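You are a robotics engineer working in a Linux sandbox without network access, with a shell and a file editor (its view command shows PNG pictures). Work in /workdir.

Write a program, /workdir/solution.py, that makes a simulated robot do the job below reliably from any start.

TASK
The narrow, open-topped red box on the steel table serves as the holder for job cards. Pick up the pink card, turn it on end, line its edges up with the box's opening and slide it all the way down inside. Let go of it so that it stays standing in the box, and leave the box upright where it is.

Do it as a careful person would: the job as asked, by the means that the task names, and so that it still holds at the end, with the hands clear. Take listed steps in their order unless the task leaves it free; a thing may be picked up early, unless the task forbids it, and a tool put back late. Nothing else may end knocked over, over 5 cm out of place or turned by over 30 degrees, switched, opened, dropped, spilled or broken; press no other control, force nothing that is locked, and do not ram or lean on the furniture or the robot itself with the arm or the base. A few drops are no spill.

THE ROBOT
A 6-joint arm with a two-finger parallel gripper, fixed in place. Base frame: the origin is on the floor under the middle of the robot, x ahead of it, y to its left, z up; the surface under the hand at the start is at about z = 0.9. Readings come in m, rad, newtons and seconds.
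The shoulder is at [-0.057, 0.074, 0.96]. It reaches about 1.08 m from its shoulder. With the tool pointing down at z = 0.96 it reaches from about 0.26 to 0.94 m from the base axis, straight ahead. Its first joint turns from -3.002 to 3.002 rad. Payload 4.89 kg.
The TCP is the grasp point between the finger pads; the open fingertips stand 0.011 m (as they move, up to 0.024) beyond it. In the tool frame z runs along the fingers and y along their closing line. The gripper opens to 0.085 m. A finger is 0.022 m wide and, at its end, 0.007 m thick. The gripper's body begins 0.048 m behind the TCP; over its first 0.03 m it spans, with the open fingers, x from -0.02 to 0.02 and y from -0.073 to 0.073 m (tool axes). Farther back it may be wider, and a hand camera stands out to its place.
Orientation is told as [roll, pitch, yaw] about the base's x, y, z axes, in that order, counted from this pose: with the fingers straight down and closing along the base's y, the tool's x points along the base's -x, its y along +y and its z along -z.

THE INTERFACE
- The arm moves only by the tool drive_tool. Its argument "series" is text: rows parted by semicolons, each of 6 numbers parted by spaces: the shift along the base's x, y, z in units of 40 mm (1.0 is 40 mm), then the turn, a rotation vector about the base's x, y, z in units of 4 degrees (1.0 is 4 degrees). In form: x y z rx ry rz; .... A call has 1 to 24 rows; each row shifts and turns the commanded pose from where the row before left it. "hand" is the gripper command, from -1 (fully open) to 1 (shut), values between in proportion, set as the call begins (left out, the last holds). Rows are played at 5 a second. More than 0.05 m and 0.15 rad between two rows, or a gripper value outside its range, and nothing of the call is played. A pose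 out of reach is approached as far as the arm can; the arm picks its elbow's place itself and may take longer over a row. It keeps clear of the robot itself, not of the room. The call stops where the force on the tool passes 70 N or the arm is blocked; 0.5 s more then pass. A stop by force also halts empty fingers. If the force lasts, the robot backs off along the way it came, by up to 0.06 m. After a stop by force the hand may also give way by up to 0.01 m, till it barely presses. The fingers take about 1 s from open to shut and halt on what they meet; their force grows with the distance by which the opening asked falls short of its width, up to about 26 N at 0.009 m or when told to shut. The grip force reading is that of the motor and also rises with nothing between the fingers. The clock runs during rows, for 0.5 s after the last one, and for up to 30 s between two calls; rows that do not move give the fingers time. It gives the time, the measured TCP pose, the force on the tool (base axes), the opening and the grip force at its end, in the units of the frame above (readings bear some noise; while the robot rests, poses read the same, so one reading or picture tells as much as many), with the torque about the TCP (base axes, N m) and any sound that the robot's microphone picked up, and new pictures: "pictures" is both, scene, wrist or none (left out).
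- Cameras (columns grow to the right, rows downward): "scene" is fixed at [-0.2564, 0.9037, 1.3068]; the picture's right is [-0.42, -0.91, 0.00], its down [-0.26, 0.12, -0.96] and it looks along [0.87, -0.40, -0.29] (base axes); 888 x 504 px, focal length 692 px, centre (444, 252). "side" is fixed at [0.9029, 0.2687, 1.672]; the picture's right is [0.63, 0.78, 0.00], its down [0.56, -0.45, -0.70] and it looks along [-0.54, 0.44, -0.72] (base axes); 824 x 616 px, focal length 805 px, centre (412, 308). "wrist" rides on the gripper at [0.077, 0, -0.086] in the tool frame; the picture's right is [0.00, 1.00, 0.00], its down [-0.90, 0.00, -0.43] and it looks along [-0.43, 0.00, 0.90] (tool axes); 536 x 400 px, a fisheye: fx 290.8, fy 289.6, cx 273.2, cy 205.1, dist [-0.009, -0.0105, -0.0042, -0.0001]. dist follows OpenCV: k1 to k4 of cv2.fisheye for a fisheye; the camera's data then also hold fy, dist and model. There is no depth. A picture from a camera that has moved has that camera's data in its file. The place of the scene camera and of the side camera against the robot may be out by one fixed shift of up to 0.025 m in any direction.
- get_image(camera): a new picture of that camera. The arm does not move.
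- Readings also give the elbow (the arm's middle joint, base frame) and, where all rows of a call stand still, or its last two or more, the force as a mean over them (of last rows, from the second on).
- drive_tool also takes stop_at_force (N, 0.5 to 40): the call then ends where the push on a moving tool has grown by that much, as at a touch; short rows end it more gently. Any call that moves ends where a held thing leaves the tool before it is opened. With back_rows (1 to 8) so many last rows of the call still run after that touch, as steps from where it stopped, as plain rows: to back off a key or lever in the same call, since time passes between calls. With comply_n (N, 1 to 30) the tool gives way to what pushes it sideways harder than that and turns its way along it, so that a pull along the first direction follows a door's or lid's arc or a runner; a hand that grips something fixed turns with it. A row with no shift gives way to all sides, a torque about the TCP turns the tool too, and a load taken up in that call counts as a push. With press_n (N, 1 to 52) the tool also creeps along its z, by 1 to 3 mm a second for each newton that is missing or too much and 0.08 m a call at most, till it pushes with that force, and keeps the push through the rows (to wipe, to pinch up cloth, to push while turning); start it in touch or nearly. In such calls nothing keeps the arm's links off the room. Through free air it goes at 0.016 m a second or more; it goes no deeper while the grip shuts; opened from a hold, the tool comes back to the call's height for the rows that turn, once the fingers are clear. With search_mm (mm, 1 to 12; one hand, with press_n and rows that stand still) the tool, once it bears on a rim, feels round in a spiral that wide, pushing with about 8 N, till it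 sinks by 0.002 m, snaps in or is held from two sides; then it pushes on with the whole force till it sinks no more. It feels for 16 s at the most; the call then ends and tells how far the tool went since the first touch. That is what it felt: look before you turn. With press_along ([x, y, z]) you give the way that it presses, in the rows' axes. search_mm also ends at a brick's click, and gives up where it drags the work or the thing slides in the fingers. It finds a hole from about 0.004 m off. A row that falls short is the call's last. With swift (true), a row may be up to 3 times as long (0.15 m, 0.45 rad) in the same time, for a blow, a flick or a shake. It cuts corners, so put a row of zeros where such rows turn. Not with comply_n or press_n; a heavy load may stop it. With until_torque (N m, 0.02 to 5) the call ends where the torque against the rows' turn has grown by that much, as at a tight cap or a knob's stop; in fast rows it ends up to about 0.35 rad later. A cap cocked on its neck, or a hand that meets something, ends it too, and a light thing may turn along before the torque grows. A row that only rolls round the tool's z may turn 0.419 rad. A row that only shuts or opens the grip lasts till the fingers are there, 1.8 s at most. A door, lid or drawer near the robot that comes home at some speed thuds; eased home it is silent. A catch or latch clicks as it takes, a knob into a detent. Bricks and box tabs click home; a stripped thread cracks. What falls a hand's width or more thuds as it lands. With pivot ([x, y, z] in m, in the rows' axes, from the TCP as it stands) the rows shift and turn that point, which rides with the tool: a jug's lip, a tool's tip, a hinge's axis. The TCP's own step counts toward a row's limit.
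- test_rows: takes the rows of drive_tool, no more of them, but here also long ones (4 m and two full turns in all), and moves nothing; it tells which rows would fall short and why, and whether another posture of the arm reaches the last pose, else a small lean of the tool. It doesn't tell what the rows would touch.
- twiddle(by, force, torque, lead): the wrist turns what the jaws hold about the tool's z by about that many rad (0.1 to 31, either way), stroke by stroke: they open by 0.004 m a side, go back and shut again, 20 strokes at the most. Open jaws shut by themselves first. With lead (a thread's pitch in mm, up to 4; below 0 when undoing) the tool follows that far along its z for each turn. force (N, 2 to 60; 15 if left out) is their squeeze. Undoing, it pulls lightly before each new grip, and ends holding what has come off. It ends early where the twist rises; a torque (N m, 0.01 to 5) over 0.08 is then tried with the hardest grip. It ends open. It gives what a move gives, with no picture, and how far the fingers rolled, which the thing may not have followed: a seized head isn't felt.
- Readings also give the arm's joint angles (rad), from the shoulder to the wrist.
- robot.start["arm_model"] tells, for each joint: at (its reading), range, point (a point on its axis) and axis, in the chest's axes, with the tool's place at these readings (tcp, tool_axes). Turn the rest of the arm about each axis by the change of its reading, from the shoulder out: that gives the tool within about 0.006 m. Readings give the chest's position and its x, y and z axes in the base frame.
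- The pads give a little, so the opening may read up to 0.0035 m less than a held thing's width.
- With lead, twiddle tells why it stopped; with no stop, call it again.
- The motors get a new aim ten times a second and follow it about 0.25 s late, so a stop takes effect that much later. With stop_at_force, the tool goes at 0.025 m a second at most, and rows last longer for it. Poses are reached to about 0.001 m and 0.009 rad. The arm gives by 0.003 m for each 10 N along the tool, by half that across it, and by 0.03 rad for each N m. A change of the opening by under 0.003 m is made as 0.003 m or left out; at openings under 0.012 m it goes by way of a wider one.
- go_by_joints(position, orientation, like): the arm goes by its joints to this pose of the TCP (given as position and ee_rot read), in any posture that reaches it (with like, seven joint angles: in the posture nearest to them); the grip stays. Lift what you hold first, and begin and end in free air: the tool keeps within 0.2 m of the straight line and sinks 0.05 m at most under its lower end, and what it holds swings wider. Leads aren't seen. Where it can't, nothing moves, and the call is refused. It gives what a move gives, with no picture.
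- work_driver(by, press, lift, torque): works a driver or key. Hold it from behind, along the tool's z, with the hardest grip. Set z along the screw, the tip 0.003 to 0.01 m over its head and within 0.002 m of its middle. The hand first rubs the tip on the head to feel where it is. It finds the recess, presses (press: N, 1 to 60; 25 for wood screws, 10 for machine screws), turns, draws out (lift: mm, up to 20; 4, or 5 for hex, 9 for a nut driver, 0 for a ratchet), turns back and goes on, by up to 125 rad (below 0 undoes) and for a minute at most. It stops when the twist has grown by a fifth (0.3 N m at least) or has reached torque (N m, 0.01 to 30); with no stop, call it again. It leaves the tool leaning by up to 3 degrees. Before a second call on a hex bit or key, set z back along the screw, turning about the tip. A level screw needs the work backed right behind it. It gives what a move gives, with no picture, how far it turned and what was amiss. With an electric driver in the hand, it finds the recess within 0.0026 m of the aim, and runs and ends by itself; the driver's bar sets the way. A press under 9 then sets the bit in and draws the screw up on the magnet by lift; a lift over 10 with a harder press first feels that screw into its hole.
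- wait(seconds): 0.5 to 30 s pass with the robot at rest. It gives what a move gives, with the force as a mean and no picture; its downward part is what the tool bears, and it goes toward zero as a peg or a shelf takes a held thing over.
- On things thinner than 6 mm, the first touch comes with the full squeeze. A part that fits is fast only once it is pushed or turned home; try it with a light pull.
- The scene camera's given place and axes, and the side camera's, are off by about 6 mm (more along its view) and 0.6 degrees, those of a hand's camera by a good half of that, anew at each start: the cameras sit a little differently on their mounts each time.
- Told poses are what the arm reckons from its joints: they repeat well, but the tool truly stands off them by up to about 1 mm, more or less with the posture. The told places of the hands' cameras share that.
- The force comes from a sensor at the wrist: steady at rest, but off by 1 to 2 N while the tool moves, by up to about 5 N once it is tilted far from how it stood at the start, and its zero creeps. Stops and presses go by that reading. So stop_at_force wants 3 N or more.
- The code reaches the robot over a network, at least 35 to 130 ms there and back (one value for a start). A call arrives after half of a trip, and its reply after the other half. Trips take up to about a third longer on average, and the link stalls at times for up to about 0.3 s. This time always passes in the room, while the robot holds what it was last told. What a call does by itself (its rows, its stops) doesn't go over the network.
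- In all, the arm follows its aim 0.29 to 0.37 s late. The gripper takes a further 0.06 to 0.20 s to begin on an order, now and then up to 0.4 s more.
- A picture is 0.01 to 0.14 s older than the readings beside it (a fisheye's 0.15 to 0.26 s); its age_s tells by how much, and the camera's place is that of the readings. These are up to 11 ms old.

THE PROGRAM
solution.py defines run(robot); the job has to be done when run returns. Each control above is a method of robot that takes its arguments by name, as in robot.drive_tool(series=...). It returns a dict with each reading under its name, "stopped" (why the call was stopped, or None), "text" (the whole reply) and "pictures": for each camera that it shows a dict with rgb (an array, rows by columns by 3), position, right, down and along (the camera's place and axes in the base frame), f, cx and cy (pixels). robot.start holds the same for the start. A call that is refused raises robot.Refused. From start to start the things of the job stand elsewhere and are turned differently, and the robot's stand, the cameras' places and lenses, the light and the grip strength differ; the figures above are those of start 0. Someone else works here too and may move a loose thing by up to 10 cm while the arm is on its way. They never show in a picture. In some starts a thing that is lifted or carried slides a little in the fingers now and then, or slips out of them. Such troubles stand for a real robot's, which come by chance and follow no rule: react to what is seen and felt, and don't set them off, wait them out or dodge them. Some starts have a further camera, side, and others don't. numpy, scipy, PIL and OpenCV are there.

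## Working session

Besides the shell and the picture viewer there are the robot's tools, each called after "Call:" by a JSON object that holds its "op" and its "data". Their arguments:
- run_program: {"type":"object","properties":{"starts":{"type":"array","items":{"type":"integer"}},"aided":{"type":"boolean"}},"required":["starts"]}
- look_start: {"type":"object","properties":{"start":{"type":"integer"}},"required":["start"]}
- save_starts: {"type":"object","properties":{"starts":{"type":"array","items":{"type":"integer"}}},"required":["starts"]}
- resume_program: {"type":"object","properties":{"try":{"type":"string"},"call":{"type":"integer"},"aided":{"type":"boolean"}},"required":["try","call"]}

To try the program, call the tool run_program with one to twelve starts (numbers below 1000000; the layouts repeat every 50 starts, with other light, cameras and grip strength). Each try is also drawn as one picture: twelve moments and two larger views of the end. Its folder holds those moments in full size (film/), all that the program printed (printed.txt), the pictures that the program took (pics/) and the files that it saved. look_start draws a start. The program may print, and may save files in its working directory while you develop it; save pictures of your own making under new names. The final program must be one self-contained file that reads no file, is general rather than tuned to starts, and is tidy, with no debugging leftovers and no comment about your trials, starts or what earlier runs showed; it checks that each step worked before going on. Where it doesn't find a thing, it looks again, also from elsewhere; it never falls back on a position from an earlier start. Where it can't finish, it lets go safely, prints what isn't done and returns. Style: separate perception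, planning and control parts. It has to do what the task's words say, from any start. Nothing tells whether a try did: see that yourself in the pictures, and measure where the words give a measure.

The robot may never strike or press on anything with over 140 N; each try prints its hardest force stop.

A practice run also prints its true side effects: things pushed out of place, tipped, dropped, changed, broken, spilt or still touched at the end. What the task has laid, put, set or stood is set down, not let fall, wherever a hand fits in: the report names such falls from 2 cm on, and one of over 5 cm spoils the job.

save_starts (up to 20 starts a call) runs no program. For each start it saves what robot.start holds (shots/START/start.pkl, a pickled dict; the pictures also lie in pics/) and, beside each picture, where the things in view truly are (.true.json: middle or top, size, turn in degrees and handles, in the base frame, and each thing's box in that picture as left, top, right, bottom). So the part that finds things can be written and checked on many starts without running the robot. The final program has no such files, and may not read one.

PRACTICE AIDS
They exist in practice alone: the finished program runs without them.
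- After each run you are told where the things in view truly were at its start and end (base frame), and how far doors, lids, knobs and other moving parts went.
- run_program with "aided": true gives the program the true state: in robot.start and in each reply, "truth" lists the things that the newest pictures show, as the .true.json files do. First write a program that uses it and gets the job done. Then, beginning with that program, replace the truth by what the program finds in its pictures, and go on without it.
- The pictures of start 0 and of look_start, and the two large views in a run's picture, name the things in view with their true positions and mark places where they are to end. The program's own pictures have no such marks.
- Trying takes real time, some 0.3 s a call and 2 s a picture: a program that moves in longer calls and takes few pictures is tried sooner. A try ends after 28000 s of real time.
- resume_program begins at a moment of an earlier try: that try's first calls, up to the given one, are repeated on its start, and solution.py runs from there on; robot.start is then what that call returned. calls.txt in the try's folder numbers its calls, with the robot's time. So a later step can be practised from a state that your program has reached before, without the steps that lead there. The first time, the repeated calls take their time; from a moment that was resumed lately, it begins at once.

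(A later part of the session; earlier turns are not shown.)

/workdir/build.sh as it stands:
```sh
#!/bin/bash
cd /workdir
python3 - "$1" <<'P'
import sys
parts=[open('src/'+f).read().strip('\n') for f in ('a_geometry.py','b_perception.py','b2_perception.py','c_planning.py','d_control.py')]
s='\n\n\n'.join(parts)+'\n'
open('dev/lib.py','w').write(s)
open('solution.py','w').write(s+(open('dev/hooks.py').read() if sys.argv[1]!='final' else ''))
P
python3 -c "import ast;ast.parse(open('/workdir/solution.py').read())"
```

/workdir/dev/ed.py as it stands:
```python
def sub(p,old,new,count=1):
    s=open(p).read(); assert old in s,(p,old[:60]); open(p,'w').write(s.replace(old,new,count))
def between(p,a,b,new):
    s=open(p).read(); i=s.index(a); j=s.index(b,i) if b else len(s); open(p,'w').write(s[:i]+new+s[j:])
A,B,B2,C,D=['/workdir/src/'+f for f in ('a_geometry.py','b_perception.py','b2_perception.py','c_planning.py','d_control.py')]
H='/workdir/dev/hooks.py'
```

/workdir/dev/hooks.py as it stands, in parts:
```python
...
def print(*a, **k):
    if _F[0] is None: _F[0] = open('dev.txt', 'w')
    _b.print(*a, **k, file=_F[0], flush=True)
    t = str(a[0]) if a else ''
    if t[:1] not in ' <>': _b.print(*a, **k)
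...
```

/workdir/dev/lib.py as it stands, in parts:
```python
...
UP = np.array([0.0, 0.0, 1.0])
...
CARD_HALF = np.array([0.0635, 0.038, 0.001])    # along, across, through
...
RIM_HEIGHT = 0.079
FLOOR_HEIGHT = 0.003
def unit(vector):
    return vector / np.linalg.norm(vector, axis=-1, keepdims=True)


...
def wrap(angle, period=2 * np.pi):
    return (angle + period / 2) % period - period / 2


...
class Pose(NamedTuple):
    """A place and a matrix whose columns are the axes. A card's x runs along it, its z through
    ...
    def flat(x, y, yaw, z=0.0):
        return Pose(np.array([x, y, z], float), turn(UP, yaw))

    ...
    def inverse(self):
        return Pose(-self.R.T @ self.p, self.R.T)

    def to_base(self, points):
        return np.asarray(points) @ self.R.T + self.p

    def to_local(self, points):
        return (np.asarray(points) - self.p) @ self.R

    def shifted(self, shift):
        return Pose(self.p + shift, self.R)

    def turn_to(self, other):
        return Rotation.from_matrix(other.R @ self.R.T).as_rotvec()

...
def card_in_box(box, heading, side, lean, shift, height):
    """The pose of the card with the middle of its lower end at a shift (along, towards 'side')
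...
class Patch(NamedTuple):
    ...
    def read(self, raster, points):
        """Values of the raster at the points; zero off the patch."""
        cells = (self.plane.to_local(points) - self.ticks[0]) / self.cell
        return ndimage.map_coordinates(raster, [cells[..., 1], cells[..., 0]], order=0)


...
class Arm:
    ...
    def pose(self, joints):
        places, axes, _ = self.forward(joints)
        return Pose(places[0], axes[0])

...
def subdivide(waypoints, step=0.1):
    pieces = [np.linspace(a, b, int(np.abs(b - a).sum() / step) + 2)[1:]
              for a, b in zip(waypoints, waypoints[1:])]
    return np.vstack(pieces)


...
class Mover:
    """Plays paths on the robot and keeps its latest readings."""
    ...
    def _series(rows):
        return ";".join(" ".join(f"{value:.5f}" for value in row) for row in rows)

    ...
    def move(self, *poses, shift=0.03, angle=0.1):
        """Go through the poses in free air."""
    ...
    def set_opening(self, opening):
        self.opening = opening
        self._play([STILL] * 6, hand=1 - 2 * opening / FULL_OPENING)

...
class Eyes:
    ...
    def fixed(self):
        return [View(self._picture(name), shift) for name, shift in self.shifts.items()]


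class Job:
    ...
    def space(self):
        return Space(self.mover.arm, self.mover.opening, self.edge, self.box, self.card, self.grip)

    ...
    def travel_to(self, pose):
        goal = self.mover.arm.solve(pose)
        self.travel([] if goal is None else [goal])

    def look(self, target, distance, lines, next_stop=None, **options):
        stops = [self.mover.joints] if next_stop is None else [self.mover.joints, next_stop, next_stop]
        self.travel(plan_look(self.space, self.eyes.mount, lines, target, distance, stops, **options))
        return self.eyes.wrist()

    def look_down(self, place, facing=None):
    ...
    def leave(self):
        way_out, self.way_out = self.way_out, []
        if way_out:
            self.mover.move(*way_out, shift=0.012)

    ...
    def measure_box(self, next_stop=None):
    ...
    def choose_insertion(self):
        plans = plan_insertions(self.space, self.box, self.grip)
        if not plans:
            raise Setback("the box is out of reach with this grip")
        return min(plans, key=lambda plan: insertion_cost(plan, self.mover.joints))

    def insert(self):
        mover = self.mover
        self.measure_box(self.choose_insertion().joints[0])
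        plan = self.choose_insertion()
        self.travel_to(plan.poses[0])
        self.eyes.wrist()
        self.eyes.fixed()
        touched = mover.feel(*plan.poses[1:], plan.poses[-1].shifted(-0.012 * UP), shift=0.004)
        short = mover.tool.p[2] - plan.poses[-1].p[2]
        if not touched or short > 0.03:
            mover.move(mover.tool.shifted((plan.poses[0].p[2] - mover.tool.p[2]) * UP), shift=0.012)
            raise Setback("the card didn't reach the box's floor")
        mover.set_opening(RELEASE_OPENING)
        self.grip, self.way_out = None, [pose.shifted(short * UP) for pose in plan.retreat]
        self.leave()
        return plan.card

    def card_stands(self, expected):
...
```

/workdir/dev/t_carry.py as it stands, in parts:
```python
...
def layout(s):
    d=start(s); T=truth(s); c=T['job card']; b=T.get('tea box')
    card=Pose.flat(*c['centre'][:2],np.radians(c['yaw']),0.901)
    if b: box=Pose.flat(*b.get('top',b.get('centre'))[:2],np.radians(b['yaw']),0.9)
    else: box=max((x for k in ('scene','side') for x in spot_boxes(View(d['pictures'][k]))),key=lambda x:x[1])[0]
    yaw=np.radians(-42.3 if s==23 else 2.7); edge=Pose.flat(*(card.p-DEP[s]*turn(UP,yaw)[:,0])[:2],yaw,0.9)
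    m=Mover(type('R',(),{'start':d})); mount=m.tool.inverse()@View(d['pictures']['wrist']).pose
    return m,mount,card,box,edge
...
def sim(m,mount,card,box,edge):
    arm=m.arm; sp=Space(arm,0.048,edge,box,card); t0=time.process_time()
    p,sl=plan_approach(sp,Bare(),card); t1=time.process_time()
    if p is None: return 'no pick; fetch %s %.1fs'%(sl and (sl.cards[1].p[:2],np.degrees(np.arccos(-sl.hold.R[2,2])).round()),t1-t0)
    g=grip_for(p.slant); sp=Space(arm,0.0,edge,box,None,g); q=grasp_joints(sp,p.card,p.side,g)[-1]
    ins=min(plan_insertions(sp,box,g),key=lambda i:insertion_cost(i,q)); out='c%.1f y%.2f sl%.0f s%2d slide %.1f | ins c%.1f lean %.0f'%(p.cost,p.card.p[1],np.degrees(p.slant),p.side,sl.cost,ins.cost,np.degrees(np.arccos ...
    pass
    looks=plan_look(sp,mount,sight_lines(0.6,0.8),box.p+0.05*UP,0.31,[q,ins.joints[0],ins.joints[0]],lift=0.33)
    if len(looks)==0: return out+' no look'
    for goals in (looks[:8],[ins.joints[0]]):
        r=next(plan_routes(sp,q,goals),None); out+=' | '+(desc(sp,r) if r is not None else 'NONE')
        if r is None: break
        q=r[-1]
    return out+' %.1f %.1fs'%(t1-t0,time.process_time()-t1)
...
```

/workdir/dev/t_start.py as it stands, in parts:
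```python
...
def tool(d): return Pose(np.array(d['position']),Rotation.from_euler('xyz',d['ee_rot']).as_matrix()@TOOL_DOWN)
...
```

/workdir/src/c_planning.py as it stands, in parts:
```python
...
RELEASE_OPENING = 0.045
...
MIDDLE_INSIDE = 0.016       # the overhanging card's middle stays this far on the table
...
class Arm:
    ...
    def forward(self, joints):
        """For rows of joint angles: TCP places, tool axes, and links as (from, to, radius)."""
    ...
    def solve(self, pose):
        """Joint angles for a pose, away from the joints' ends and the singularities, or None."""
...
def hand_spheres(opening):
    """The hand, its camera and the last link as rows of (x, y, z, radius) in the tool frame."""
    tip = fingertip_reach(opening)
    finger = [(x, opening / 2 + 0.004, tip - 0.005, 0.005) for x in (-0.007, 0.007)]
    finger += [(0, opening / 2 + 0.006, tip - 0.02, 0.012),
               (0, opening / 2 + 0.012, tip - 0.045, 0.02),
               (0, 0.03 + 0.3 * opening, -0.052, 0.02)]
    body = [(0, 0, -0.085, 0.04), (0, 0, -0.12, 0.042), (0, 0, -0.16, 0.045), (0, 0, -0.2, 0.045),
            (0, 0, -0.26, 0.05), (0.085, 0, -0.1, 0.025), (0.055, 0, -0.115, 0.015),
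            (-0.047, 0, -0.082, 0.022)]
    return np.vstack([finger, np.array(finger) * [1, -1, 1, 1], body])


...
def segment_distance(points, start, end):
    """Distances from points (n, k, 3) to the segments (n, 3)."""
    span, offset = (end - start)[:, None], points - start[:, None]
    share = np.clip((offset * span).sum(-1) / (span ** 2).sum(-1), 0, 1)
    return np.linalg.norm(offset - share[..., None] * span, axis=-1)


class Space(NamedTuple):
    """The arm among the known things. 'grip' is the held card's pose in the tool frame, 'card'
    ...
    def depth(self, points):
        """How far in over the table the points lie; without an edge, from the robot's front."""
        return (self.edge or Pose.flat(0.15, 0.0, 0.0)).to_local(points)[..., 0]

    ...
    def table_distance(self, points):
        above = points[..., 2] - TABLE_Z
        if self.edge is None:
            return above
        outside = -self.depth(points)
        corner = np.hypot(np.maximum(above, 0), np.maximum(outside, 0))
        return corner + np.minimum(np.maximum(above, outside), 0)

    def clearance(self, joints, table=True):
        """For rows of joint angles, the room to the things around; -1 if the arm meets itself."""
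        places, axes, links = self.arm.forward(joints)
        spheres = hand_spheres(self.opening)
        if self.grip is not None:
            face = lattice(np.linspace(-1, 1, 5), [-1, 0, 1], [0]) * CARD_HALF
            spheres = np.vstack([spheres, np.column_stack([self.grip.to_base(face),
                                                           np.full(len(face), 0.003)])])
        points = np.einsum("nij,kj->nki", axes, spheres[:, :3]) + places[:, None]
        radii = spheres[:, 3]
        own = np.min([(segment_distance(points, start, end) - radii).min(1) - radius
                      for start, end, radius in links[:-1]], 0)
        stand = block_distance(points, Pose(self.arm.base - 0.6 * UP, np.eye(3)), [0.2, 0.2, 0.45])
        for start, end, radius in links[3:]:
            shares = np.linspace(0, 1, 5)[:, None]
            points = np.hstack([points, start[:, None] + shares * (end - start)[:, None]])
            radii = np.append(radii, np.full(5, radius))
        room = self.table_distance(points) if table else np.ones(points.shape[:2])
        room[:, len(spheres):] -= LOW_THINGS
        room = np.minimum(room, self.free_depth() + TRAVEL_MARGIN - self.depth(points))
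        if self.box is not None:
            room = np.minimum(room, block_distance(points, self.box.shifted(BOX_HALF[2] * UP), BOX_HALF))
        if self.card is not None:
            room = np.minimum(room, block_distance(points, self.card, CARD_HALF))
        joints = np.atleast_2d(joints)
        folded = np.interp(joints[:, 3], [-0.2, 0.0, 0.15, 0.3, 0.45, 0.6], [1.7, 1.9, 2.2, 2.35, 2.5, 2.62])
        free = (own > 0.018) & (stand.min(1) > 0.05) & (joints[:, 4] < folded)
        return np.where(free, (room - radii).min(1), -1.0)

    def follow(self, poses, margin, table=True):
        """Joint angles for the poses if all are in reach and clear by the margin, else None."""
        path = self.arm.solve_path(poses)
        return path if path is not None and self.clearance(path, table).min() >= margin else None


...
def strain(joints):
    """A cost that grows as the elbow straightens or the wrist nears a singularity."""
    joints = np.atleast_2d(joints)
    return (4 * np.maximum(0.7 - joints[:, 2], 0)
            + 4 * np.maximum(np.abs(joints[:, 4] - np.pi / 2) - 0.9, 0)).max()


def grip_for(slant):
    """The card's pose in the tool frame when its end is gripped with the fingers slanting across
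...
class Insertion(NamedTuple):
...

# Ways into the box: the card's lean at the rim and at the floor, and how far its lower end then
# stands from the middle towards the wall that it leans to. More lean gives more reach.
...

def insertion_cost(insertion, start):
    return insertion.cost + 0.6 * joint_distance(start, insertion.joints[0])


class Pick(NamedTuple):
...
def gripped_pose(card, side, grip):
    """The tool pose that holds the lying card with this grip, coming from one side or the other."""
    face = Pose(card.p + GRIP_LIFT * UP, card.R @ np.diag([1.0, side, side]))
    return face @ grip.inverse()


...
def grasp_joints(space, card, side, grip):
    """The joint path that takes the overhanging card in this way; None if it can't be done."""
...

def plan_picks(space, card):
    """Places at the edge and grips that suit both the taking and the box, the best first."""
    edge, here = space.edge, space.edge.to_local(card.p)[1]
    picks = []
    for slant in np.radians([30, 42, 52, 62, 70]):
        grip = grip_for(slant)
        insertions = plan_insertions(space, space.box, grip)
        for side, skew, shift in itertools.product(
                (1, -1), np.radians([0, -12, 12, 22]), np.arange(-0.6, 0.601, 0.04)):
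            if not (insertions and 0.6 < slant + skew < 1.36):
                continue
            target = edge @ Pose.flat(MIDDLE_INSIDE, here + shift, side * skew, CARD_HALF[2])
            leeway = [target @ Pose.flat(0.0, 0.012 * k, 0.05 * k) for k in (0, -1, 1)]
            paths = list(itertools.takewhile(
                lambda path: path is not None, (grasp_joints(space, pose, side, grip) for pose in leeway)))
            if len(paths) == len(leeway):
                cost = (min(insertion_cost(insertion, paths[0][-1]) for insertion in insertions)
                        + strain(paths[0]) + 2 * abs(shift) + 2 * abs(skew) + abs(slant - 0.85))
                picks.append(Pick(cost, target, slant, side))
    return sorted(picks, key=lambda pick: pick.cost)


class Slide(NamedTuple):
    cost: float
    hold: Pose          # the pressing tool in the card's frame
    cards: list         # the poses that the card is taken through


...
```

```bash
cd /workdir && cat > /tmp/v.py <<'E'
import sys; sys.path.insert(0,'/workdir/dev')
from t_carry import *
np.set_printoptions(precision=2,suppress=True,linewidth=200)
m,mount,card,box,edge=layout(0); sp=Space(m.arm,0.018,edge,None,None)
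for sl,skew in ((20,0),(30,0),(42,0),(52,0),(30,12),(42,12),(20,22),(20,35)):
  g=grip_for(np.radians(sl))
  for side in (1,):
    for y in (0.2,0.3,0.4,0.5,0.6,0.7):
        c=edge@Pose.flat(MIDDLE_INSIDE,y-edge.p[1],side*np.radians(skew),0.001); t=gripped_pose(c,side,g); q=sp.arm.solve(t)
        o=''
        if q is not None:
            places,axes,links=sp.arm.forward(q); S=hand_spheres(0.018); P=t.to_base(S[:,:3])[None]
            own=np.array([(segment_distance(P,a,b)-S[:,3])[0]-r for a,b,r in links[:-1]]); tb=sp.table_distance(P)[0]-S[:,3]
            o='own %.3f %s table %.3f %d clr %.3f'%(own.min(),np.unravel_index(own.argmin(),own.shape)[0],tb.min(),tb.argmin(),sp.clearance(q)[0])
        print(sl,skew,side,y,'z',t.R[:,2],q,o,grasp_joints(sp,c,side,g) is not None)
E
python /tmp/v.py
```

```text
20 0 1 0.2 z [ 0.95 -0.3   0.  ] None  False
20 0 1 0.3 z [ 0.95 -0.3   0.  ] None  False
20 0 1 0.4 z [ 0.95 -0.3   0.  ] None  False
20 0 1 0.5 z [ 0.95 -0.3   0.  ] None  False
20 0 1 0.6 z [ 0.95 -0.3   0.  ] None  False
20 0 1 0.7 z [ 0.95 -0.3   0.  ] None  False
30 0 1 0.2 z [ 0.89 -0.46  0.  ] None  False
30 0 1 0.3 z [ 0.89 -0.46  0.  ] None  False
30 0 1 0.4 z [ 0.89 -0.46  0.  ] [ 1.45  0.64  1.81  0.87  2.79 -1.57] own 0.018 4 table 0.011 6 clr -1.000 False
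30 0 1 0.5 z [ 0.89 -0.46  0.  ] [ 1.48  0.81  1.46  0.7   2.76 -1.57] own 0.018 4 table 0.011 6 clr -1.000 False
30 0 1 0.6 z [ 0.89 -0.46  0.  ] [ 1.5   1.02  1.03  0.48  2.74 -1.57] own 0.019 4 table 0.011 6 clr -1.000 False
30 0 1 0.7 z [ 0.89 -0.46  0.  ] [ 1.51  1.41  0.23  0.06  2.72 -1.57] own 0.017 3 table 0.011 6 clr -1.000 False
42 0 1 0.2 z [ 0.77 -0.63  0.  ] [ 1.29  0.39  2.29  1.11  2.74 -1.57] own 0.019 4 table 0.012 6 clr -1.000 False
42 0 1 0.3 z [ 0.77 -0.63  0.  ] [ 1.36  0.54  2.    0.96  2.66 -1.57] own 0.021 4 table 0.012 6 clr -1.000 False
42 0 1 0.4 z [ 0.77 -0.63  0.  ] [ 1.41  0.7   1.68  0.81  2.62 -1.57] own 0.023 4 table 0.012 6 clr 0.012 True
42 0 1 0.5 z [ 0.77 -0.63  0.  ] [ 1.44  0.88  1.31  0.62  2.59 -1.57] own 0.024 4 table 0.012 6 clr 0.012 False
42 0 1 0.6 z [ 0.77 -0.63  0.  ] [ 1.46  1.13  0.81  0.37  2.56 -1.57] own 0.025 4 table 0.012 6 clr -1.000 False
42 0 1 0.7 z [ 0.77 -0.63  0.  ] None  False
52 0 1 0.2 z [ 0.65 -0.76  0.  ] [ 1.23  0.43  2.21  1.07  2.62 -1.57] own 0.023 4 table 0.005 15 clr 0.005 False
52 0 1 0.3 z [ 0.65 -0.76  0.  ] [ 1.31  0.58  1.91  0.92  2.54 -1.57] own 0.026 4 table 0.005 15 clr 0.005 False
52 0 1 0.4 z [ 0.65 -0.76  0.  ] [ 1.37  0.75  1.58  0.76  2.48 -1.57] own 0.029 4 table 0.005 15 clr 0.005 False
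52 0 1 0.5 z [ 0.65 -0.76  0.  ] [ 1.4   0.94  1.18  0.56  2.45 -1.57] own 0.030 4 table 0.005 15 clr 0.005 False
52 0 1 0.6 z [ 0.65 -0.76  0.  ] [ 1.43  1.23  0.61  0.26  2.42 -1.57] own 0.031 3 table 0.005 15 clr -1.000 False
52 0 1 0.7 z [ 0.65 -0.76  0.  ] None  False
30 12 1 0.2 z [ 0.96 -0.26  0.  ] None  False
30 12 1 0.3 z [ 0.96 -0.26  0.  ] None  False
30 12 1 0.4 z [ 0.96 -0.26  0.  ] None  False
30 12 1 0.5 z [ 0.96 -0.26  0.  ] None  False
30 12 1 0.6 z [ 0.96 -0.26  0.  ] None  False
30 12 1 0.7 z [ 0.96 -0.26  0.  ] None  False
42 12 1 0.2 z [ 0.89 -0.46  0.  ] None  False
42 12 1 0.3 z [ 0.89 -0.46  0.  ] None  False
42 12 1 0.4 z [ 0.89 -0.46  0.  ] [ 1.45  0.62  1.84  0.89  2.79 -1.57] own 0.017 4 table 0.011 6 clr -1.000 False
42 12 1 0.5 z [ 0.89 -0.46  0.  ] [ 1.48  0.79  1.5   0.72  2.76 -1.57] own 0.018 4 table 0.011 6 clr -1.000 False
42 12 1 0.6 z [ 0.89 -0.46  0.  ] [ 1.5   0.99  1.09  0.51  2.74 -1.57] own 0.019 4 table 0.011 6 clr -1.000 False
42 12 1 0.7 z [ 0.89 -0.46  0.  ] [ 1.51  1.33  0.4   0.15  2.72 -1.57] own 0.019 4 table 0.011 6 clr -1.000 False
20 22 1 0.2 z [1.   0.08 0.  ] None  False
20 22 1 0.3 z [1.   0.08 0.  ] None  False
20 22 1 0.4 z [1.   0.08 0.  ] None  False
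20 22 1 0.5 z [1.   0.08 0.  ] None  False
20 22 1 0.6 z [1.   0.08 0.  ] None  False
20 22 1 0.7 z [1.   0.08 0.  ] None  False
20 35 1 0.2 z [0.95 0.3  0.  ] None  False
20 35 1 0.3 z [0.95 0.3  0.  ] None  False
20 35 1 0.4 z [0.95 0.3  0.  ] None  False
20 35 1 0.5 z [0.95 0.3  0.  ] [1.45 0.99 2.06 4.63 2.71 1.57] own -0.026 3 table 0.006 5 clr -1.000 False
20 35 1 0.6 z [0.95 0.3  0.  ] [1.48 1.04 1.77 4.39 2.75 1.57] own -0.010 3 table 0.006 5 clr -1.000 False
20 35 1 0.7 z [0.95 0.3  0.  ] [1.51 1.15 1.44 4.15 2.77 1.57] own 0.003 3 table 0.006 5 clr -1.000 False
```

```bash
cd /workdir && cp solution.py /tmp/sol_keep.py && cat dev/lib.py > solution.py && cat >> solution.py <<'E'

def run(robot):
    np.set_printoptions(precision=2,suppress=True,linewidth=200)
    m=Mover(robot); m.set_opening(0.018); arm=m.arm
    for q5 in (-1.57,1.57):
        q=np.array([1.4,0.5,1.5,0.8,2.2,q5])
        m.move(*[arm.pose(x) for x in subdivide([m.joints,q])],shift=0.04,angle=0.13)
        print('at',m.joints)
        for q1,q2,q3 in ((0.95,1.0,0.38),(0.8,1.3,0.53),(0.7,1.5,0.63),(0.6,1.75,0.78),(0.45,2.0,0.88),(0.35,2.2,0.98)):
            a=np.array([1.42,q1,q2,q3,2.3,q5]); b=a.copy(); b[4]=2.95
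            path=list(np.linspace(m.joints,a,7)[1:])+list(np.linspace(a,b,14)[1:])
            P=[m.tool]+[arm.pose(x) for x in path]
            rows=[np.append((y.p-x.p)/0.04,x.turn_to(y)/np.radians(4)) for x,y in zip(P,P[1:])]
            r=robot.test_rows(series=m._series(rows)); f=r.get('would fall short')
            print(q5,q3,str(f)[:230])
    print([ (k+7,round(x,2)) for k,x in enumerate(np.linspace(2.3,2.95,14)[1:])])
E
```

```text
(no output)
```

Call:
{"op": "run_program", "data": {"starts": [50], "aided": true}}

```text
start 50: the program ran to its end; ended at 18 s after 17 calls; force stops 0; side effects: none; picture: runs/019_start50/film.png
truly, at the start (base frame, m): job card middle [0.431, 0.558, 0.901], turned 107.0 degrees; tea box top [0.676, 0.827, 0.903], turned 62.0 degrees
truly, at the end (base frame, m): job card middle [0.431, 0.558, 0.901], turned 107.0 degrees; tea box top [0.676, 0.827, 0.903], turned 62.0 degrees
last pose from here; it does with the tool turned by [0.087, 0.244, 0.0] rad about the base axes)
-1.57 0.78 row 18, 19 (row 18: the arm would meet the robot's body; short by 0.005 m and 0.017 rad; no clear posture reaches the last pose from here; it does with the tool turned by [0.087, 0.244, 0.0] rad about the base axes)
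-1.57 0.88 row 18, 19 (row 18: the arm would meet the robot's body; short by 0.005 m and 0.017 rad; no clear posture reaches the last pose from here; it does with the tool turned by [0.087, 0.244, 0.0] rad about the base axes)
-1.57 0.98 row 18, 19 (row 18: the arm would meet the robot's body; short by 0.006 m and 0.017 rad; no clear posture reaches the last pose from here; it does with the tool turned by [0.087, 0.244, 0.0] rad about the base axes)
at [1.4  0.5  1.5  0.8  2.2  1.57]
1.57 0.38 row 14, 15, 16, 17, 18, 19 (row 14: the arm would meet the robot's body; short by 0.008 m and 0.035 rad; no clear posture reaches the last pose from here; it does with the tool turned by [-0.087, -0.244, 0.0] rad about the base ax
1.57 0.53 row 17, 18, 19 (row 17: the arm would meet the robot's body; short by 0.005 m and 0.017 rad; no clear posture reaches the last pose from here; it does with the tool turned by [-0.087, -0.244, 0.0] rad about the base axes)
1.57 0.63 row 18, 19 (row 18: the arm would meet the robot's body; short by 0.009 m and 0.035 rad; no clear posture reaches the last pose from here; it does with the tool turned by [-0.087, -0.244, 0.0] rad about the base axes)
1.57 0.78 row 18, 19 (row 18: the arm would meet the robot's body; short by 0.005 m and 0.017 rad; no clear posture reaches the last pose from here; it does with the tool turned by [0.0, 0.0, -0.262] rad about the base axes)
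1.57 0.88 row 18, 19 (row 18: the arm would meet the robot's body; short by 0.005 m and 0.017 rad; no clear posture reaches the last pose from here; it does with the tool turned by [-0.087, -0.244, 0.0] rad about the base axes)
1.57 0.98 row 18, 19 (row 18: the arm would meet the robot's body; short by 0.006 m and 0.017 rad; no clear posture reaches the last pose from here; it does with the tool turned by [-0.087, -0.244, 0.0] rad about the base axes)
[(7, np.float64(2.35)), (8, np.float64(2.4)), (9, np.float64(2.45)), (10, np.float64(2.5)), (11, np.float64(2.55)), (12, np.float64(2.6)), (13, np.float64(2.65)), (14, np.float64(2.7)), (15, np.float64(2.75)), (16, np.float64(2.8)), (17, np.float64(2.85)), (18, np.float64(2.9)), (19, np.float64(2.95))]
```

```bash
cd /workdir && cut -c1-110 runs/019_start50/printed.txt | head -5; ./build.sh dev
```

```text
at [ 1.4   0.5   1.5   0.8   2.2  -1.57]
-1.57 0.38 row 14, 15, 16, 17, 18, 19 (row 14: the arm would meet the robot's body; short by 0.009 m and 0.035
-1.57 0.53 row 17, 18, 19 (row 17: the arm would meet the robot's body; short by 0.005 m and 0.017 rad; no cle
-1.57 0.63 row 18, 19 (row 18: the arm would meet the robot's body; short by 0.009 m and 0.035 rad; no clear p
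-1.57 0.78 row 18, 19 (row 18: the arm would meet the robot's body; short by 0.005 m and 0.017 rad; no clear p
```

```bash
cd /workdir && cat > /tmp/e1.py <<'E'
import sys; sys.path.insert(0,'/workdir/dev')
from ed import *
sub(C,'(0.085, 0, -0.1, 0.025)','(0.083, 0, -0.099, 0.023)')
sub(C,'np.interp(joints[:, 3], [-0.2, 0.0, 0.15, 0.3, 0.45, 0.6], [1.7, 1.9, 2.2, 2.35, 2.5, 2.62])','np.interp(joints[:, 3], [-0.2, 0.0, 0.15, 0.38, 0.53, 0.63], [1.7, 1.9, 2.2, 2.55, 2.7, 2.76])')
sub(C,'(own > 0.018)','(own > 0.016)')
between(C,'# Ways into the box','def insertion_cost','''# Ways into the box: a cost, the card's lean at the rim and at the floor, and how far its lower end
# then stands from the middle towards the wall that it leans to. More lean gives more reach, but a
# card that leans by more than about 0.25 rad slides on until it spans the box.
LEANS = [(0.0, 0.07, 0.07, 0.016), (0.6, 0.3, 0.07, 0.016), (1.2, 0.35, 0.14, 0.014),
         (2.5, 0.45, 0.2, 0.011), (8.0, 0.55, 0.5, -0.018)]


def plan_insertions(space, box, grip):
    """For each end of the box that the hand can come from, the way in that leaves the card most
    upright and the arm most at ease."""
    options = []
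    for side, (cost, first, last, aside), shift in itertools.product((1, -1), LEANS, (0, 0.01, -0.01)):
        stages = [(first, 0.0, RIM_HEIGHT + 0.03), (first, 0.0, RIM_HEIGHT),
                  ((first + 3 * last) / 4, aside / 2, RIM_HEIGHT / 2), (last, aside, FLOOR_HEIGHT)]
        options.append((cost + 100 * abs(shift), side, shift, stages))
    options.sort(key=lambda option: option[0])
    holding = space._replace(box=box, card=None, grip=None, opening=0.0)
    opened = holding._replace(opening=RELEASE_OPENING)
    best, to_tool = {}, grip.inverse()
    for (cost, side, shift, stages), end in itertools.product(options, (0, np.pi)):
        if end in best and cost >= best[end].cost:
            continue
        cards = [card_in_box(box, end, side, lean, (shift, aside), height)
                 for lean, aside, height in stages]
        poses = [card @ to_tool for card in cards]
        joints = holding.follow(poses, 0.005)
        back = poses[-1].shifted(-0.05 * poses[-1].R[:, 2])
        retreat = [back, back.shifted(0.04 * UP - 0.03 * unit((back.p - space.arm.base) * [1, 1, 0]))]
        if joints is None or opened.follow([poses[-1], *retreat], 0.0) is None:
            continue
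        wrist = poses[-1].p - space.arm.hand * poses[-1].R[:, 2]
        cost += strain(joints) + 5 * max(space.depth(wrist) - space.depth(box.p), 0.0)
        if end not in best or cost < best[end].cost:
            best[end] = Insertion(cost, poses, retreat, cards[-1], joints)
    return list(best.values())


''')
between(C,'def plan_picks','class Slide','''def plan_picks(space, card):
    """Places at the edge and grips that suit both the taking and the box, the best first."""
    edge, here = space.edge, space.edge.to_local(card.p)[1]
    picks = []
    for slant in np.radians([32, 42, 52, 62]):
        grip = grip_for(slant)
        insertions = plan_insertions(space, space.box, grip)
        for side, approach, shift in itertools.product(
                (1, -1), np.radians([30, 38, 42, 46]), np.arange(-0.9, 0.901, 0.03)):
            skew = slant - approach
            if not insertions or abs(skew) > 0.4:
                continue
            target = edge @ Pose.flat(MIDDLE_INSIDE, here + shift, side * skew, CARD_HALF[2])
            leeway = [target @ Pose.flat(0.0, 0.012 * k, 0.04 * k) for k in (0, -1, 1)]
            paths = list(itertools.takewhile(
                lambda path: path is not None, (grasp_joints(space, pose, side, grip) for pose in leeway)))
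            if len(paths) == len(leeway):
                cost = (min(insertion_cost(insertion, paths[0][-1]) for insertion in insertions)
                        + strain(paths[0]) + 2 * abs(shift) + 2 * abs(skew) + abs(slant - 0.7))
                picks.append(Pick(cost, target, slant, side))
    return sorted(picks, key=lambda pick: pick.cost)


''')
s=open('/workdir/dev/t_carry.py').read()
s=s.replace("out='c%.1f y%.2f sl%.0f s%2d slide %.1f | ins c%.1f lean %.0f'%(p.cost,p.card.p[1],np.degrees(p.slant),","out='c%.1f y%.2f sl%.0f sk%3.0f s%2d slide %.1f | ins c%.1f lean %.0f'%(p.cost,p.card.p[1],np.degrees(p.slant),p.side*np.degrees(wrap(p.card.yaw-edge.yaw)),")
open('/workdir/dev/t_carry.py','w').write(s)
E
python /tmp/e1.py && ./build.sh dev && timeout 550 python dev/t_carry.py "range(30)"
```

```text
 0 c3.2 y0.52 sl62 sk 16 s 1 slide 1.0 | ins c0.2 lean 4 | rows 28 out  2 zmax 0.20 dmin 0.03 | rows 21 out  0 zmax 0.21 dmin 0.35 1.6 0.6s
 1 c2.3 y0.37 sl42 sk -4 s 1 slide 0.8 | ins c0.0 lean 4 | rows 63 out 44 zmax 0.27 dmin -0.06 | rows 11 out  0 zmax 0.21 dmin 0.26 2.1 4.1s
 2 c3.8 y0.53 sl52 sk  6 s 1 slide 0.9 | ins c1.5 lean 4 | rows 30 out  5 zmax 0.20 dmin 0.02 | rows 24 out  0 zmax 0.21 dmin 0.25 1.7 0.5s
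 3 c2.2 y0.51 sl42 sk -4 s 1 slide 0.6 | ins c0.0 lean 4 | rows 33 out  3 zmax 0.20 dmin 0.03 | rows 15 out  0 zmax 0.21 dmin 0.39 1.7 0.5s
 4 c1.9 y0.48 sl42 sk -4 s 1 slide 0.9 | ins c0.0 lean 4 | rows 34 out  3 zmax 0.19 dmin 0.03 | rows 22 out  0 zmax 0.21 dmin 0.37 1.9 0.8s
 5 c2.2 y0.35 sl42 sk -4 s 1 slide 1.2 | ins c0.0 lean 4 | rows 47 out 38 zmax 0.26 dmin 0.01 | rows  8 out  1 zmax 0.22 dmin 0.05 2.1 2.7s
 6 c3.2 y-0.16 sl42 sk -0 s-1 slide 1.8 | ins c0.0 lean 4 | rows 51 out  5 zmax 0.21 dmin 0.02 | rows  5 out  0 zmax 0.21 dmin 0.21 2.4 0.8s
 7 c2.1 y0.35 sl42 sk -4 s 1 slide 1.2 | ins c0.0 lean 4 | rows 34 out  3 zmax 0.19 dmin 0.03 | rows 23 out  0 zmax 0.21 dmin 0.41 2.2 0.8s
 8 c2.5 y0.37 sl42 sk -4 s 1 slide 0.5 | ins c0.0 lean 4 | rows 41 out  3 zmax 0.21 dmin 0.03 | rows 10 out  0 zmax 0.21 dmin 0.26 1.9 0.7s
 9 c2.6 y0.45 sl42 sk -4 s 1 slide 0.6 | ins c0.0 lean 4 | rows 36 out  5 zmax 0.21 dmin 0.02 | rows  4 out  0 zmax 0.21 dmin 0.13 1.5 0.5s
10 c2.4 y-0.23 sl42 sk -0 s-1 slide 1.0 | ins c0.0 lean 4 | rows 41 out  4 zmax 0.21 dmin 0.02 | rows  7 out  0 zmax 0.21 dmin 0.42 2.2 0.7s
11 c2.1 y0.38 sl42 sk -4 s 1 slide 0.4 | ins c0.0 lean 4 | rows 39 out  5 zmax 0.21 dmin 0.02 | rows  8 out  0 zmax 0.21 dmin 0.13 2.1 0.8s
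12 c2.3 y0.34 sl42 sk -4 s 1 slide 0.9 | ins c0.0 lean 4 | rows 33 out  6 zmax 0.20 dmin 0.02 | rows 12 out  0 zmax 0.21 dmin 0.25 2.2 0.8s
13 c2.0 y0.44 sl42 sk -4 s 1 slide 0.7 | ins c0.0 lean 4 | rows 33 out  6 zmax 0.20 dmin 0.02 | rows 12 out  0 zmax 0.21 dmin 0.26 1.9 0.7s
14 c2.1 y0.51 sl42 sk -4 s 1 slide 0.6 | ins c0.0 lean 4 | rows 34 out  4 zmax 0.21 dmin 0.02 | rows  4 out  0 zmax 0.21 dmin 0.15 1.8 0.6s
15 c2.4 y0.34 sl42 sk -4 s 1 slide 0.6 | ins c0.0 lean 4 | rows 39 out 22 zmax 0.21 dmin 0.02 | rows 13 out  1 zmax 0.21 dmin 0.07 2.1 0.5s
16 c2.0 y0.51 sl42 sk -4 s 1 slide 0.5 | ins c0.0 lean 4 | rows 39 out  5 zmax 0.21 dmin 0.02 | rows  6 out  0 zmax 0.21 dmin 0.35 1.8 0.5s
17 c2.3 y0.31 sl42 sk -4 s 1 slide 0.8 | ins c0.0 lean 4 | rows 45 out 36 zmax 0.26 dmin -0.03 | rows 12 out  1 zmax 0.22 dmin 0.06 2.3 2.7s
18 c4.4 y0.44 sl52 sk  6 s 1 slide 0.7 | ins c1.7 lean 4 | rows 30 out  4 zmax 0.20 dmin 0.02 | rows 14 out  0 zmax 0.20 dmin 0.31 1.6 0.6s
19 c5.7 y0.45 sl52 sk  6 s 1 slide 0.9 | ins c3.3 lean 8 | rows 32 out  5 zmax 0.21 dmin 0.02 | rows  9 out  0 zmax 0.22 dmin 0.17 2.0 0.5s
20 c4.4 y0.51 sl42 sk -4 s 1 slide 1.4 | ins c2.3 lean 8 | rows 30 out  2 zmax 0.19 dmin 0.03 | rows 36 out  0 zmax 0.21 dmin 0.43 1.7 0.7s
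21 c2.5 y0.47 sl42 sk -4 s 1 slide 0.9 | ins c0.0 lean 4 | rows 35 out  5 zmax 0.21 dmin 0.02 | rows  8 out  0 zmax 0.21 dmin 0.13 1.8 0.6s
22 c2.1 y0.35 sl42 sk -4 s 1 slide 1.0 | ins c0.0 lean 4 | rows 36 out  3 zmax 0.20 dmin 0.03 | rows 21 out  0 zmax 0.20 dmin 0.37 2.4 0.9s
23 c1.9 y0.16 sl42 sk -4 s 1 slide 0.8 | ins c0.0 lean 4 | rows 33 out 14 zmax 0.24 dmin 0.02 | rows 30 out  0 zmax 0.21 dmin 0.24 2.0 2.7s
24 c1.9 y-0.29 sl42 sk -0 s-1 slide 0.6 | ins c0.0 lean 4 | rows 45 out  4 zmax 0.21 dmin 0.03 | rows 12 out  0 zmax 0.21 dmin 0.40 2.0 0.8s
25 c2.4 y0.37 sl42 sk -4 s 1 slide 0.6 | ins c0.0 lean 4 | rows 39 out  5 zmax 0.21 dmin 0.02 | rows 13 out  0 zmax 0.22 dmin 0.13 1.8 0.7s
26 c2.3 y0.50 sl42 sk -4 s 1 slide 1.0 | ins c0.0 lean 4 | rows 42 out  3 zmax 0.21 dmin 0.03 | rows  7 out  0 zmax 0.21 dmin 0.36 1.6 0.7s
27 c2.1 y0.35 sl42 sk -4 s 1 slide 1.1 | ins c0.0 lean 4 | rows 36 out  6 zmax 0.21 dmin 0.02 | rows 11 out  0 zmax 0.21 dmin 0.26 2.1 0.8s
28 c2.1 y-0.08 sl42 sk -0 s-1 slide 0.4 | ins c0.0 lean 4 | rows 44 out  8 zmax 0.21 dmin 0.02 | rows 10 out  0 zmax 0.21 dmin 0.35 2.7 0.8s
29 c1.9 y0.43 sl42 sk -4 s 1 slide 0.7 | ins c0.0 lean 4 | rows 55 out 43 zmax 0.26 dmin -0.02 | rows 12 out  1 zmax 0.22 dmin 0.06 1.9 2.9s
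```

```bash
cd /workdir && for s in 50 62; do grep -n "TRUE job\|Setback\|^<<* " runs/018_start$s/dev.txt | cut -c1-150 | head -12; echo; done; cat > /tmp/e1.py <<'E'
import sys; sys.path.insert(0,'/workdir/dev')
from ed import *
sub(D,'''        self.measure_box(self.choose_insertion().joints[0])
        plan = self.choose_insertion()
        self.travel_to(plan.poses[0])
        self.eyes.wrist()
        self.eyes.fixed()
''','''        plan = self.choose_insertion()
        back = unit(plan.poses[0].R[:, 2] * [1, 1, 0])
        self.travel_to(plan.poses[0].shifted(-0.07 * back))
        self.eyes.wrist()
        self.mover.move(plan.poses[0])
        self.eyes.wrist()
''')
sub(D,'''        short = mover.tool.p[2]''','''        self.eyes.wrist()
        short = mover.tool.p[2]''')
sub(D,'''        self.leave()
        return plan.card''','''        self.leave()
        self.eyes.wrist()
        return plan.card''')
E
python /tmp/e1.py && ./build.sh dev
```

```text
1:      TRUE job card [0.431 0.558 0.901] yaw 107.0 tilt 0 [0.9, 0.902] 
8:<< spot_things cpu 1.9 | card err -0.8 0.6 mm 0.2 deg | box err -2.1 -1.6 mm -2.0 deg | edge -  | werr [0. 0.]
23:<< survey cpu 1.5 | card err 0.3 -0.4 mm 0.3 deg | box err -2.1 -1.6 mm -2.0 deg | edge 0.2850 5.00 depth 0.1933 | werr [-0.7977  0.0445]
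27:<< measure_box cpu 0.6 | card err 0.3 -0.4 mm 0.3 deg | box err 1.0 0.2 mm 0.1 deg | edge 0.2850 5.00 depth 0.1933 | werr [-0.7977  0.0445]
35:<<< measure_edge cpu 0.4 | card err 0.3 -0.4 mm 0.3 deg | box err 1.0 0.2 mm 0.1 deg | edge 0.2582 2.85 depth 0.2004 | werr [-0.7977  0.0445]
42:<<<< card_is_at cpu 0.0 | card err 0.9 -1.0 mm 0.3 deg | box err 1.0 0.2 mm 0.1 deg | edge 0.2582 2.85 depth 0.2009 | werr [-0.7977  0.0445]
44:      TRUE job card [0.49  0.497 0.901] yaw 107.0 tilt 0 [0.9, 0.902] 
46:      TRUE job card [0.49  0.497 0.902] yaw 107.0 tilt 0 [0.9, 0.903] 
48:      TRUE job card [0.49  0.497 0.902] yaw 107.0 tilt 1 [0.9, 0.903] 
51:<<<< card_is_at cpu 0.0 | card err -58.1 60.0 mm 0.3 deg | box err 1.0 0.2 mm 0.1 deg | edge 0.2582 2.85 depth 0.2009 | werr [-0.7977  0.0445]
53:      TRUE job card [0.49  0.497 0.901] yaw 107.0 tilt 0 [0.9, 0.902] 
55:<<< slide cpu 0.1 | card err -58.1 60.0 mm 0.3 deg | box err 1.0 0.2 mm 0.1 deg | edge 0.2582 2.85 depth 0.2009 | werr [-0.7977  0.0445]

1:      TRUE job card [0.422 0.256 0.901] yaw -12.0 tilt 0 [0.9, 0.902] 
8:<< spot_things cpu 1.9 | card err 0.8 -0.8 mm 0.2 deg | box err -11.8 -11.2 mm -0.5 deg | edge -  | werr [0. 0.]
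19:<< survey cpu 1.2 | card err -0.1 -0.1 mm 0.2 deg | box err -11.8 -11.2 mm -0.5 deg | edge 0.2750 5.00 depth 0.1676 | werr [ 0.7588 -2.0361]
23:<< measure_box cpu 0.7 | card err -0.1 -0.1 mm 0.2 deg | box err -0.6 0.9 mm -0.1 deg | edge 0.2750 5.00 depth 0.1676 | werr [ 0.7588 -2.0361]
31:<<< measure_edge cpu 0.4 | card err -0.1 -0.1 mm 0.2 deg | box err -0.6 0.9 mm -0.1 deg | edge 0.2583 2.74 depth 0.1753 | werr [ 0.7588 -2.0361]
38:<<<< card_is_at cpu 0.0 | card err 0.2 -0.5 mm 0.2 deg | box err -0.6 0.9 mm -0.1 deg | edge 0.2583 2.74 depth 0.1757 | werr [ 0.7588 -2.0361]
40:      TRUE job card [0.459 0.306 0.901] yaw -10.0 tilt 0 [0.9, 0.902] 
42:      TRUE job card [0.471 0.321 0.901] yaw -10.0 tilt 0 [0.9, 0.902] 
46:<<<< card_is_at cpu 0.0 | card err -48.8 -65.5 mm -1.8 deg | box err -0.6 0.9 mm -0.1 deg | edge 0.2583 2.74 depth 0.1757 | werr [ 0.7588 -2.0361]
49:<<< slide cpu 0.1 | card err -48.8 -65.5 mm -1.8 deg | box err -0.6 0.9 mm -0.1 deg | edge 0.2583 2.74 depth 0.1757 | werr [ 0.7588 -2.0361]
53:<<< look_at_card cpu 0.2 | card err -48.8 -65.5 mm -1.8 deg | box err -0.6 0.9 mm -0.1 deg | edge 0.2583 2.74 depth 0.1757 | werr [ 0.7588 -2.0361]
54:<< bring_to_edge cpu 4.0 | card err -48.8 -65.5 mm -1.8 deg | box err -0.6 0.9 mm -0.1 deg | edge 0.2583 2.74 depth 0.1757 | werr [ 0.7588 -2.0361]
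```

Call:
{"op": "run_program", "data": {"starts": [50,52,53,61,55,69,70,76], "aided": true}}

```text
start 50: the program ran to its end; ended at 168 s after 116 calls; force stops 0; side effects: none; picture: runs/020_start50/film.png
truly, at the start (base frame, m): job card middle [0.431, 0.558, 0.901], turned 107.0 degrees; tea box top [0.676, 0.827, 0.903], turned 62.0 degrees
truly, at the end (base frame, m): job card middle [0.655, 0.84, 0.966], turned -28.0 degrees; tea box top [0.676, 0.827, 0.903], turned 62.0 degrees; tea box middle [0.676, 0.827, 0.939], turned 62.0 degrees; fixture test button middle [0.995, 0.75, 1.02], slid to -0.0 (shut 0.0, open 0.005); type plate middle [0.728, 0.38, 0.902], turned 0.0 degrees
truly, parts that move: fixture test button slides from 0 (shut) to 5 (open) mm: -0 at the start, -0 to -0 on the way, -0 at the end; fixture power switch turns from 0 (shut) to 90 (open) degrees: 0 at the start, 0 to 0 on the way, 0 at the end
The card stands in the box.
END tilt 97 [0.903, 1.029]

start 52: the program ran to its end; ended at 360 s after 236 calls; force stops 0; side effects: none; picture: runs/020_start52/film.png
truly, at the start (base frame, m): job card middle [0.417, 0.57, 0.901], turned -99.0 degrees; tea box top [0.541, 0.905, 0.903], turned 20.0 degrees; type plate middle [0.53, 0.48, 0.902], turned 0.0 degrees; steel setting plate middle [0.448, 0.077, 0.909], turned -4.0 degrees; vernier caliper middle [0.534, 0.058, 0.92], turned 29.0 degrees; caliper slide middle [0.432, 0.011, 0.923], slid to 0.0 (shut 0.0, open 0.14)
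truly, at the end (base frame, m): job card middle [0.551, 0.883, 0.966], turned 110.0 degrees; tea box top [0.541, 0.905, 0.903], turned 20.0 degrees; tea box middle [0.541, 0.905, 0.939], turned 20.0 degrees; type plate middle [0.53, 0.48, 0.902], turned 0.0 degrees
truly, parts that move: caliper slide slides from 0 (shut) to 140 (open) mm: 0 at the start, 0 to 0 on the way, 0 at the end; arbor press lever turns from 0 (shut) to 85 (open) degrees: -0 at the start, -0 to -0 on the way, -0 at the end; fixture power switch turns from 0 (shut) to 90 (open) degrees: 0 at the start, 0 to 0 on the way, 0 at the end; arbor press ram slides from 0 (shut) to 42 (open) mm: -0 at the start, -0 to -0 on the way, -0 at the end
Setback: a move was stopped (stopped in row 7: the held thing left the tool; the commanded pose is now the measured one).
Setback: a move was stopped (stopped in row 11: the held thing left the tool; the commanded pose is now the measured one).
The card stands in the box.
END tilt 81 [0.903, 1.029]

start 53: the program ran to its end; ended at 190 s after 140 calls; force stops 0; side effects: none; picture: runs/020_start53/film.png
truly, at the start (base frame, m): job card middle [0.283, 0.598, 0.901], turned 121.0 degrees; tea box top [0.71, 0.724, 0.903], turned -141.0 degrees; steel setting plate middle [0.517, 0.127, 0.909], turned -4.0 degrees; caliper slide middle [0.501, 0.061, 0.923], slid to 0.0 (shut 0.0, open 0.14)
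truly, at the end (base frame, m): job card middle [0.729, 0.707, 0.966], turned -51.0 degrees; tea box top [0.71, 0.724, 0.903], turned -141.0 degrees; tea box middle [0.71, 0.724, 0.939], turned -141.0 degrees; type plate middle [0.6, 0.529, 0.902], turned 0.0 degrees; fixture power switch middle [0.995, 0.65, 1.024], turned to 0.0 degrees (shut 0.0, open 90.0); fixture test button middle [0.995, 0.8, 1.02], slid to -0.0 (shut 0.0, open 0.005)
truly, parts that move: caliper slide slides from 0 (shut) to 140 (open) mm: 0 at the start, 0 to 0 on the way, 0 at the end; fixture power switch turns from 0 (shut) to 90 (open) degrees: 0 at the start, 0 to 0 on the way, 0 at the end; fixture test button slides from 0 (shut) to 5 (open) mm: -0 at the start, -0 to -0 on the way, -0 at the end; front toggle clamp turns from 0 (shut) to 80 (open) degrees: -0 at the start, -0 to -0 on the way, -0 at the end
Setback: the card isn't where it was.
The card stands in the box.
END tilt 83 [0.903, 1.029]

start 61: the program ran to its end; ended at 151 s after 108 calls; force stops 0; side effects: none; picture: runs/020_start61/film.png
truly, at the start (base frame, m): job card middle [0.345, 0.382, 0.901], turned -167.0 degrees; tea box top [0.41, 0.554, 0.903], turned 39.0 degrees; steel setting plate middle [0.517, -0.012, 0.909], turned -4.0 degrees; vernier caliper middle [0.603, -0.031, 0.92], turned 29.0 degrees; caliper slide middle [0.501, -0.078, 0.923], slid to 0.0 (shut 0.0, open 0.14); type plate middle [0.6, 0.39, 0.902], turned 0.0 degrees; tea box middle [0.41, 0.554, 0.939], turned 39.0 degrees
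truly, at the end (base frame, m): job card middle [0.4, 0.578, 0.966], turned 129.0 degrees; tea box top [0.41, 0.554, 0.903], turned 39.0 degrees; tea box middle [0.41, 0.554, 0.939], turned 39.0 degrees; type plate middle [0.6, 0.39, 0.902], turned 0.0 degrees
truly, parts that move: caliper slide slides from 0 (shut) to 140 (open) mm: 0 at the start, 0 to 0 on the way, 0 at the end
The card stands in the box.
END tilt 96 [0.903, 1.029]

start 55: the program ran to its end; ended at 142 s after 106 calls; force stops 0; side effects: none; picture: runs/020_start55/film.png
truly, at the start (base frame, m): job card middle [0.493, 0.241, 0.901], turned 144.0 degrees; tea box top [0.342, 0.514, 0.903], turned 8.0 degrees; type plate middle [0.6, 0.346, 0.902], turned 0.0 degrees; tea box middle [0.342, 0.514, 0.939], turned 8.0 degrees
truly, at the end (base frame, m): job card middle [0.351, 0.541, 0.966], turned 98.0 degrees; tea box top [0.342, 0.514, 0.903], turned 8.0 degrees; tea box middle [0.342, 0.514, 0.939], turned 8.0 degrees
truly, parts that move: caliper slide slides from 0 (shut) to 140 (open) mm: 0 at the start, 0 to 0 on the way, 0 at the end
The card stands in the box.
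END tilt 95 [0.903, 1.03]

start 69: the program ran to its end; ended at 312 s after 211 calls; force stops 0; side effects: none; picture: runs/020_start69/film.png
truly, at the start (base frame, m): job card middle [0.514, 0.458, 0.901], turned -172.0 degrees; tea box top [0.42, 0.907, 0.903], turned 142.0 degrees; steel setting plate middle [0.517, 0.129, 0.909], turned -4.0 degrees; vernier caliper middle [0.603, 0.11, 0.92], turned 29.0 degrees; caliper slide middle [0.501, 0.063, 0.923], slid to 0.0 (shut 0.0, open 0.14); type plate middle [0.6, 0.532, 0.902], turned 0.0 degrees
truly, at the end (base frame, m): job card middle [0.388, 0.902, 0.966], turned -128.0 degrees; tea box top [0.42, 0.907, 0.903], turned 142.0 degrees; tea box middle [0.42, 0.907, 0.939], turned 142.0 degrees; type plate middle [0.6, 0.532, 0.902], turned 0.0 degrees
truly, parts that move: caliper slide slides from 0 (shut) to 140 (open) mm: 0 at the start, 0 to 0 on the way, 0 at the end
Setback: a move was stopped (stopped in row 18: the held thing left the tool; the commanded pose is now the measured one).
Setback: a move was stopped (stopped in row 22: the held thing left the tool; the commanded pose is now the measured one).
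Setback: the card isn't seen standing in the box.
END tilt 101 [0.903, 1.028]

start 70: the program ran to its end; ended at 137 s after 104 calls; force stops 0; side effects: job card is still touched; picture: runs/020_start70/film.png
truly, at the start (base frame, m): job card middle [0.515, 0.64, 0.901], turned 124.0 degrees; tea box top [0.768, 0.613, 0.903], turned -42.0 degrees; steel setting plate middle [0.706, 0.027, 0.909], turned -4.0 degrees; caliper slide middle [0.69, -0.039, 0.923], slid to 0.0 (shut 0.0, open 0.14); vernier caliper middle [0.792, 0.008, 0.92], turned 29.0 degrees
truly, at the end (base frame, m): job card middle [0.249, 0.502, 0.978], turned 178.0 degrees
truly, parts that move: caliper slide slides from 0 (shut) to 140 (open) mm: 0 at the start, 0 to 0 on the way, 0 at the end; fixture power switch turns from 0 (shut) to 90 (open) degrees: 0 at the start, 0 to 0 on the way, 0 at the end; arbor press lever turns from 0 (shut) to 85 (open) degrees: -0 at the start, -0 to -0 on the way, -0 at the end; arbor press ram slides from 0 (shut) to 42 (open) mm: -0 at the start, -0 to -0 on the way, -0 at the end; fixture test button slides from 0 (shut) to 5 (open) mm: -0 at the start, -0 to -0 on the way, -0 at the end
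Setback: no clear route was found.
CRASH Setback: no clear route was found

During handling of the above exception, another exception occurred:

Traceback (most recent call last):
  File "solution.py", line 1574, in run
    _run(_Proxy(robot))
    ~~~~^^^^^^^^^^^^^^^
  File "solution.py", line 1483, in run
    job.recover()
    ~~~~~~~~~~~^^
  File "solution.py", line 1547, in g
    return f(self, *a, **k)
  File "solution.py", line 1467, in recover
    raise Setback("the card is still held")
<run_path>.Setback: the card is still held

END tilt 0 [0.976, 0.979]

start 76: the program ran to its end; ended at 302 s after 199 calls; force stops 0; side effects: none; picture: runs/020_start76/film.png
truly, at the start (base frame, m): job card middle [0.365, 0.627, 0.901], turned 72.0 degrees; tea box top [0.651, 0.63, 0.903], turned -141.0 degrees; steel setting plate middle [0.596, 0.077, 0.909], turned -4.0 degrees; caliper slide middle [0.58, 0.011, 0.923], slid to 0.0 (shut 0.0, open 0.14); vernier caliper middle [0.682, 0.058, 0.92], turned 29.0 degrees
truly, at the end (base frame, m): job card middle [0.646, 0.657, 0.966], turned -50.0 degrees; tea box top [0.651, 0.63, 0.903], turned -141.0 degrees; tea box middle [0.651, 0.63, 0.939], turned -141.0 degrees; type plate middle [0.679, 0.48, 0.902], turned 0.0 degrees
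truly, parts that move: caliper slide slides from 0 (shut) to 140 (open) mm: 0 at the start, 0 to 0 on the way, 0 at the end; fixture power switch turns from 0 (shut) to 90 (open) degrees: 0 at the start, 0 to 0 on the way, 0 at the end
Setback: a move was stopped (stopped in row 17: the held thing left the tool; the commanded pose is now the measured one).
Setback: a move was stopped (stopped in row 19: the held thing left the tool; the commanded pose is now the measured one).
The card stands in the box.
END tilt 99 [0.903, 1.029]
```

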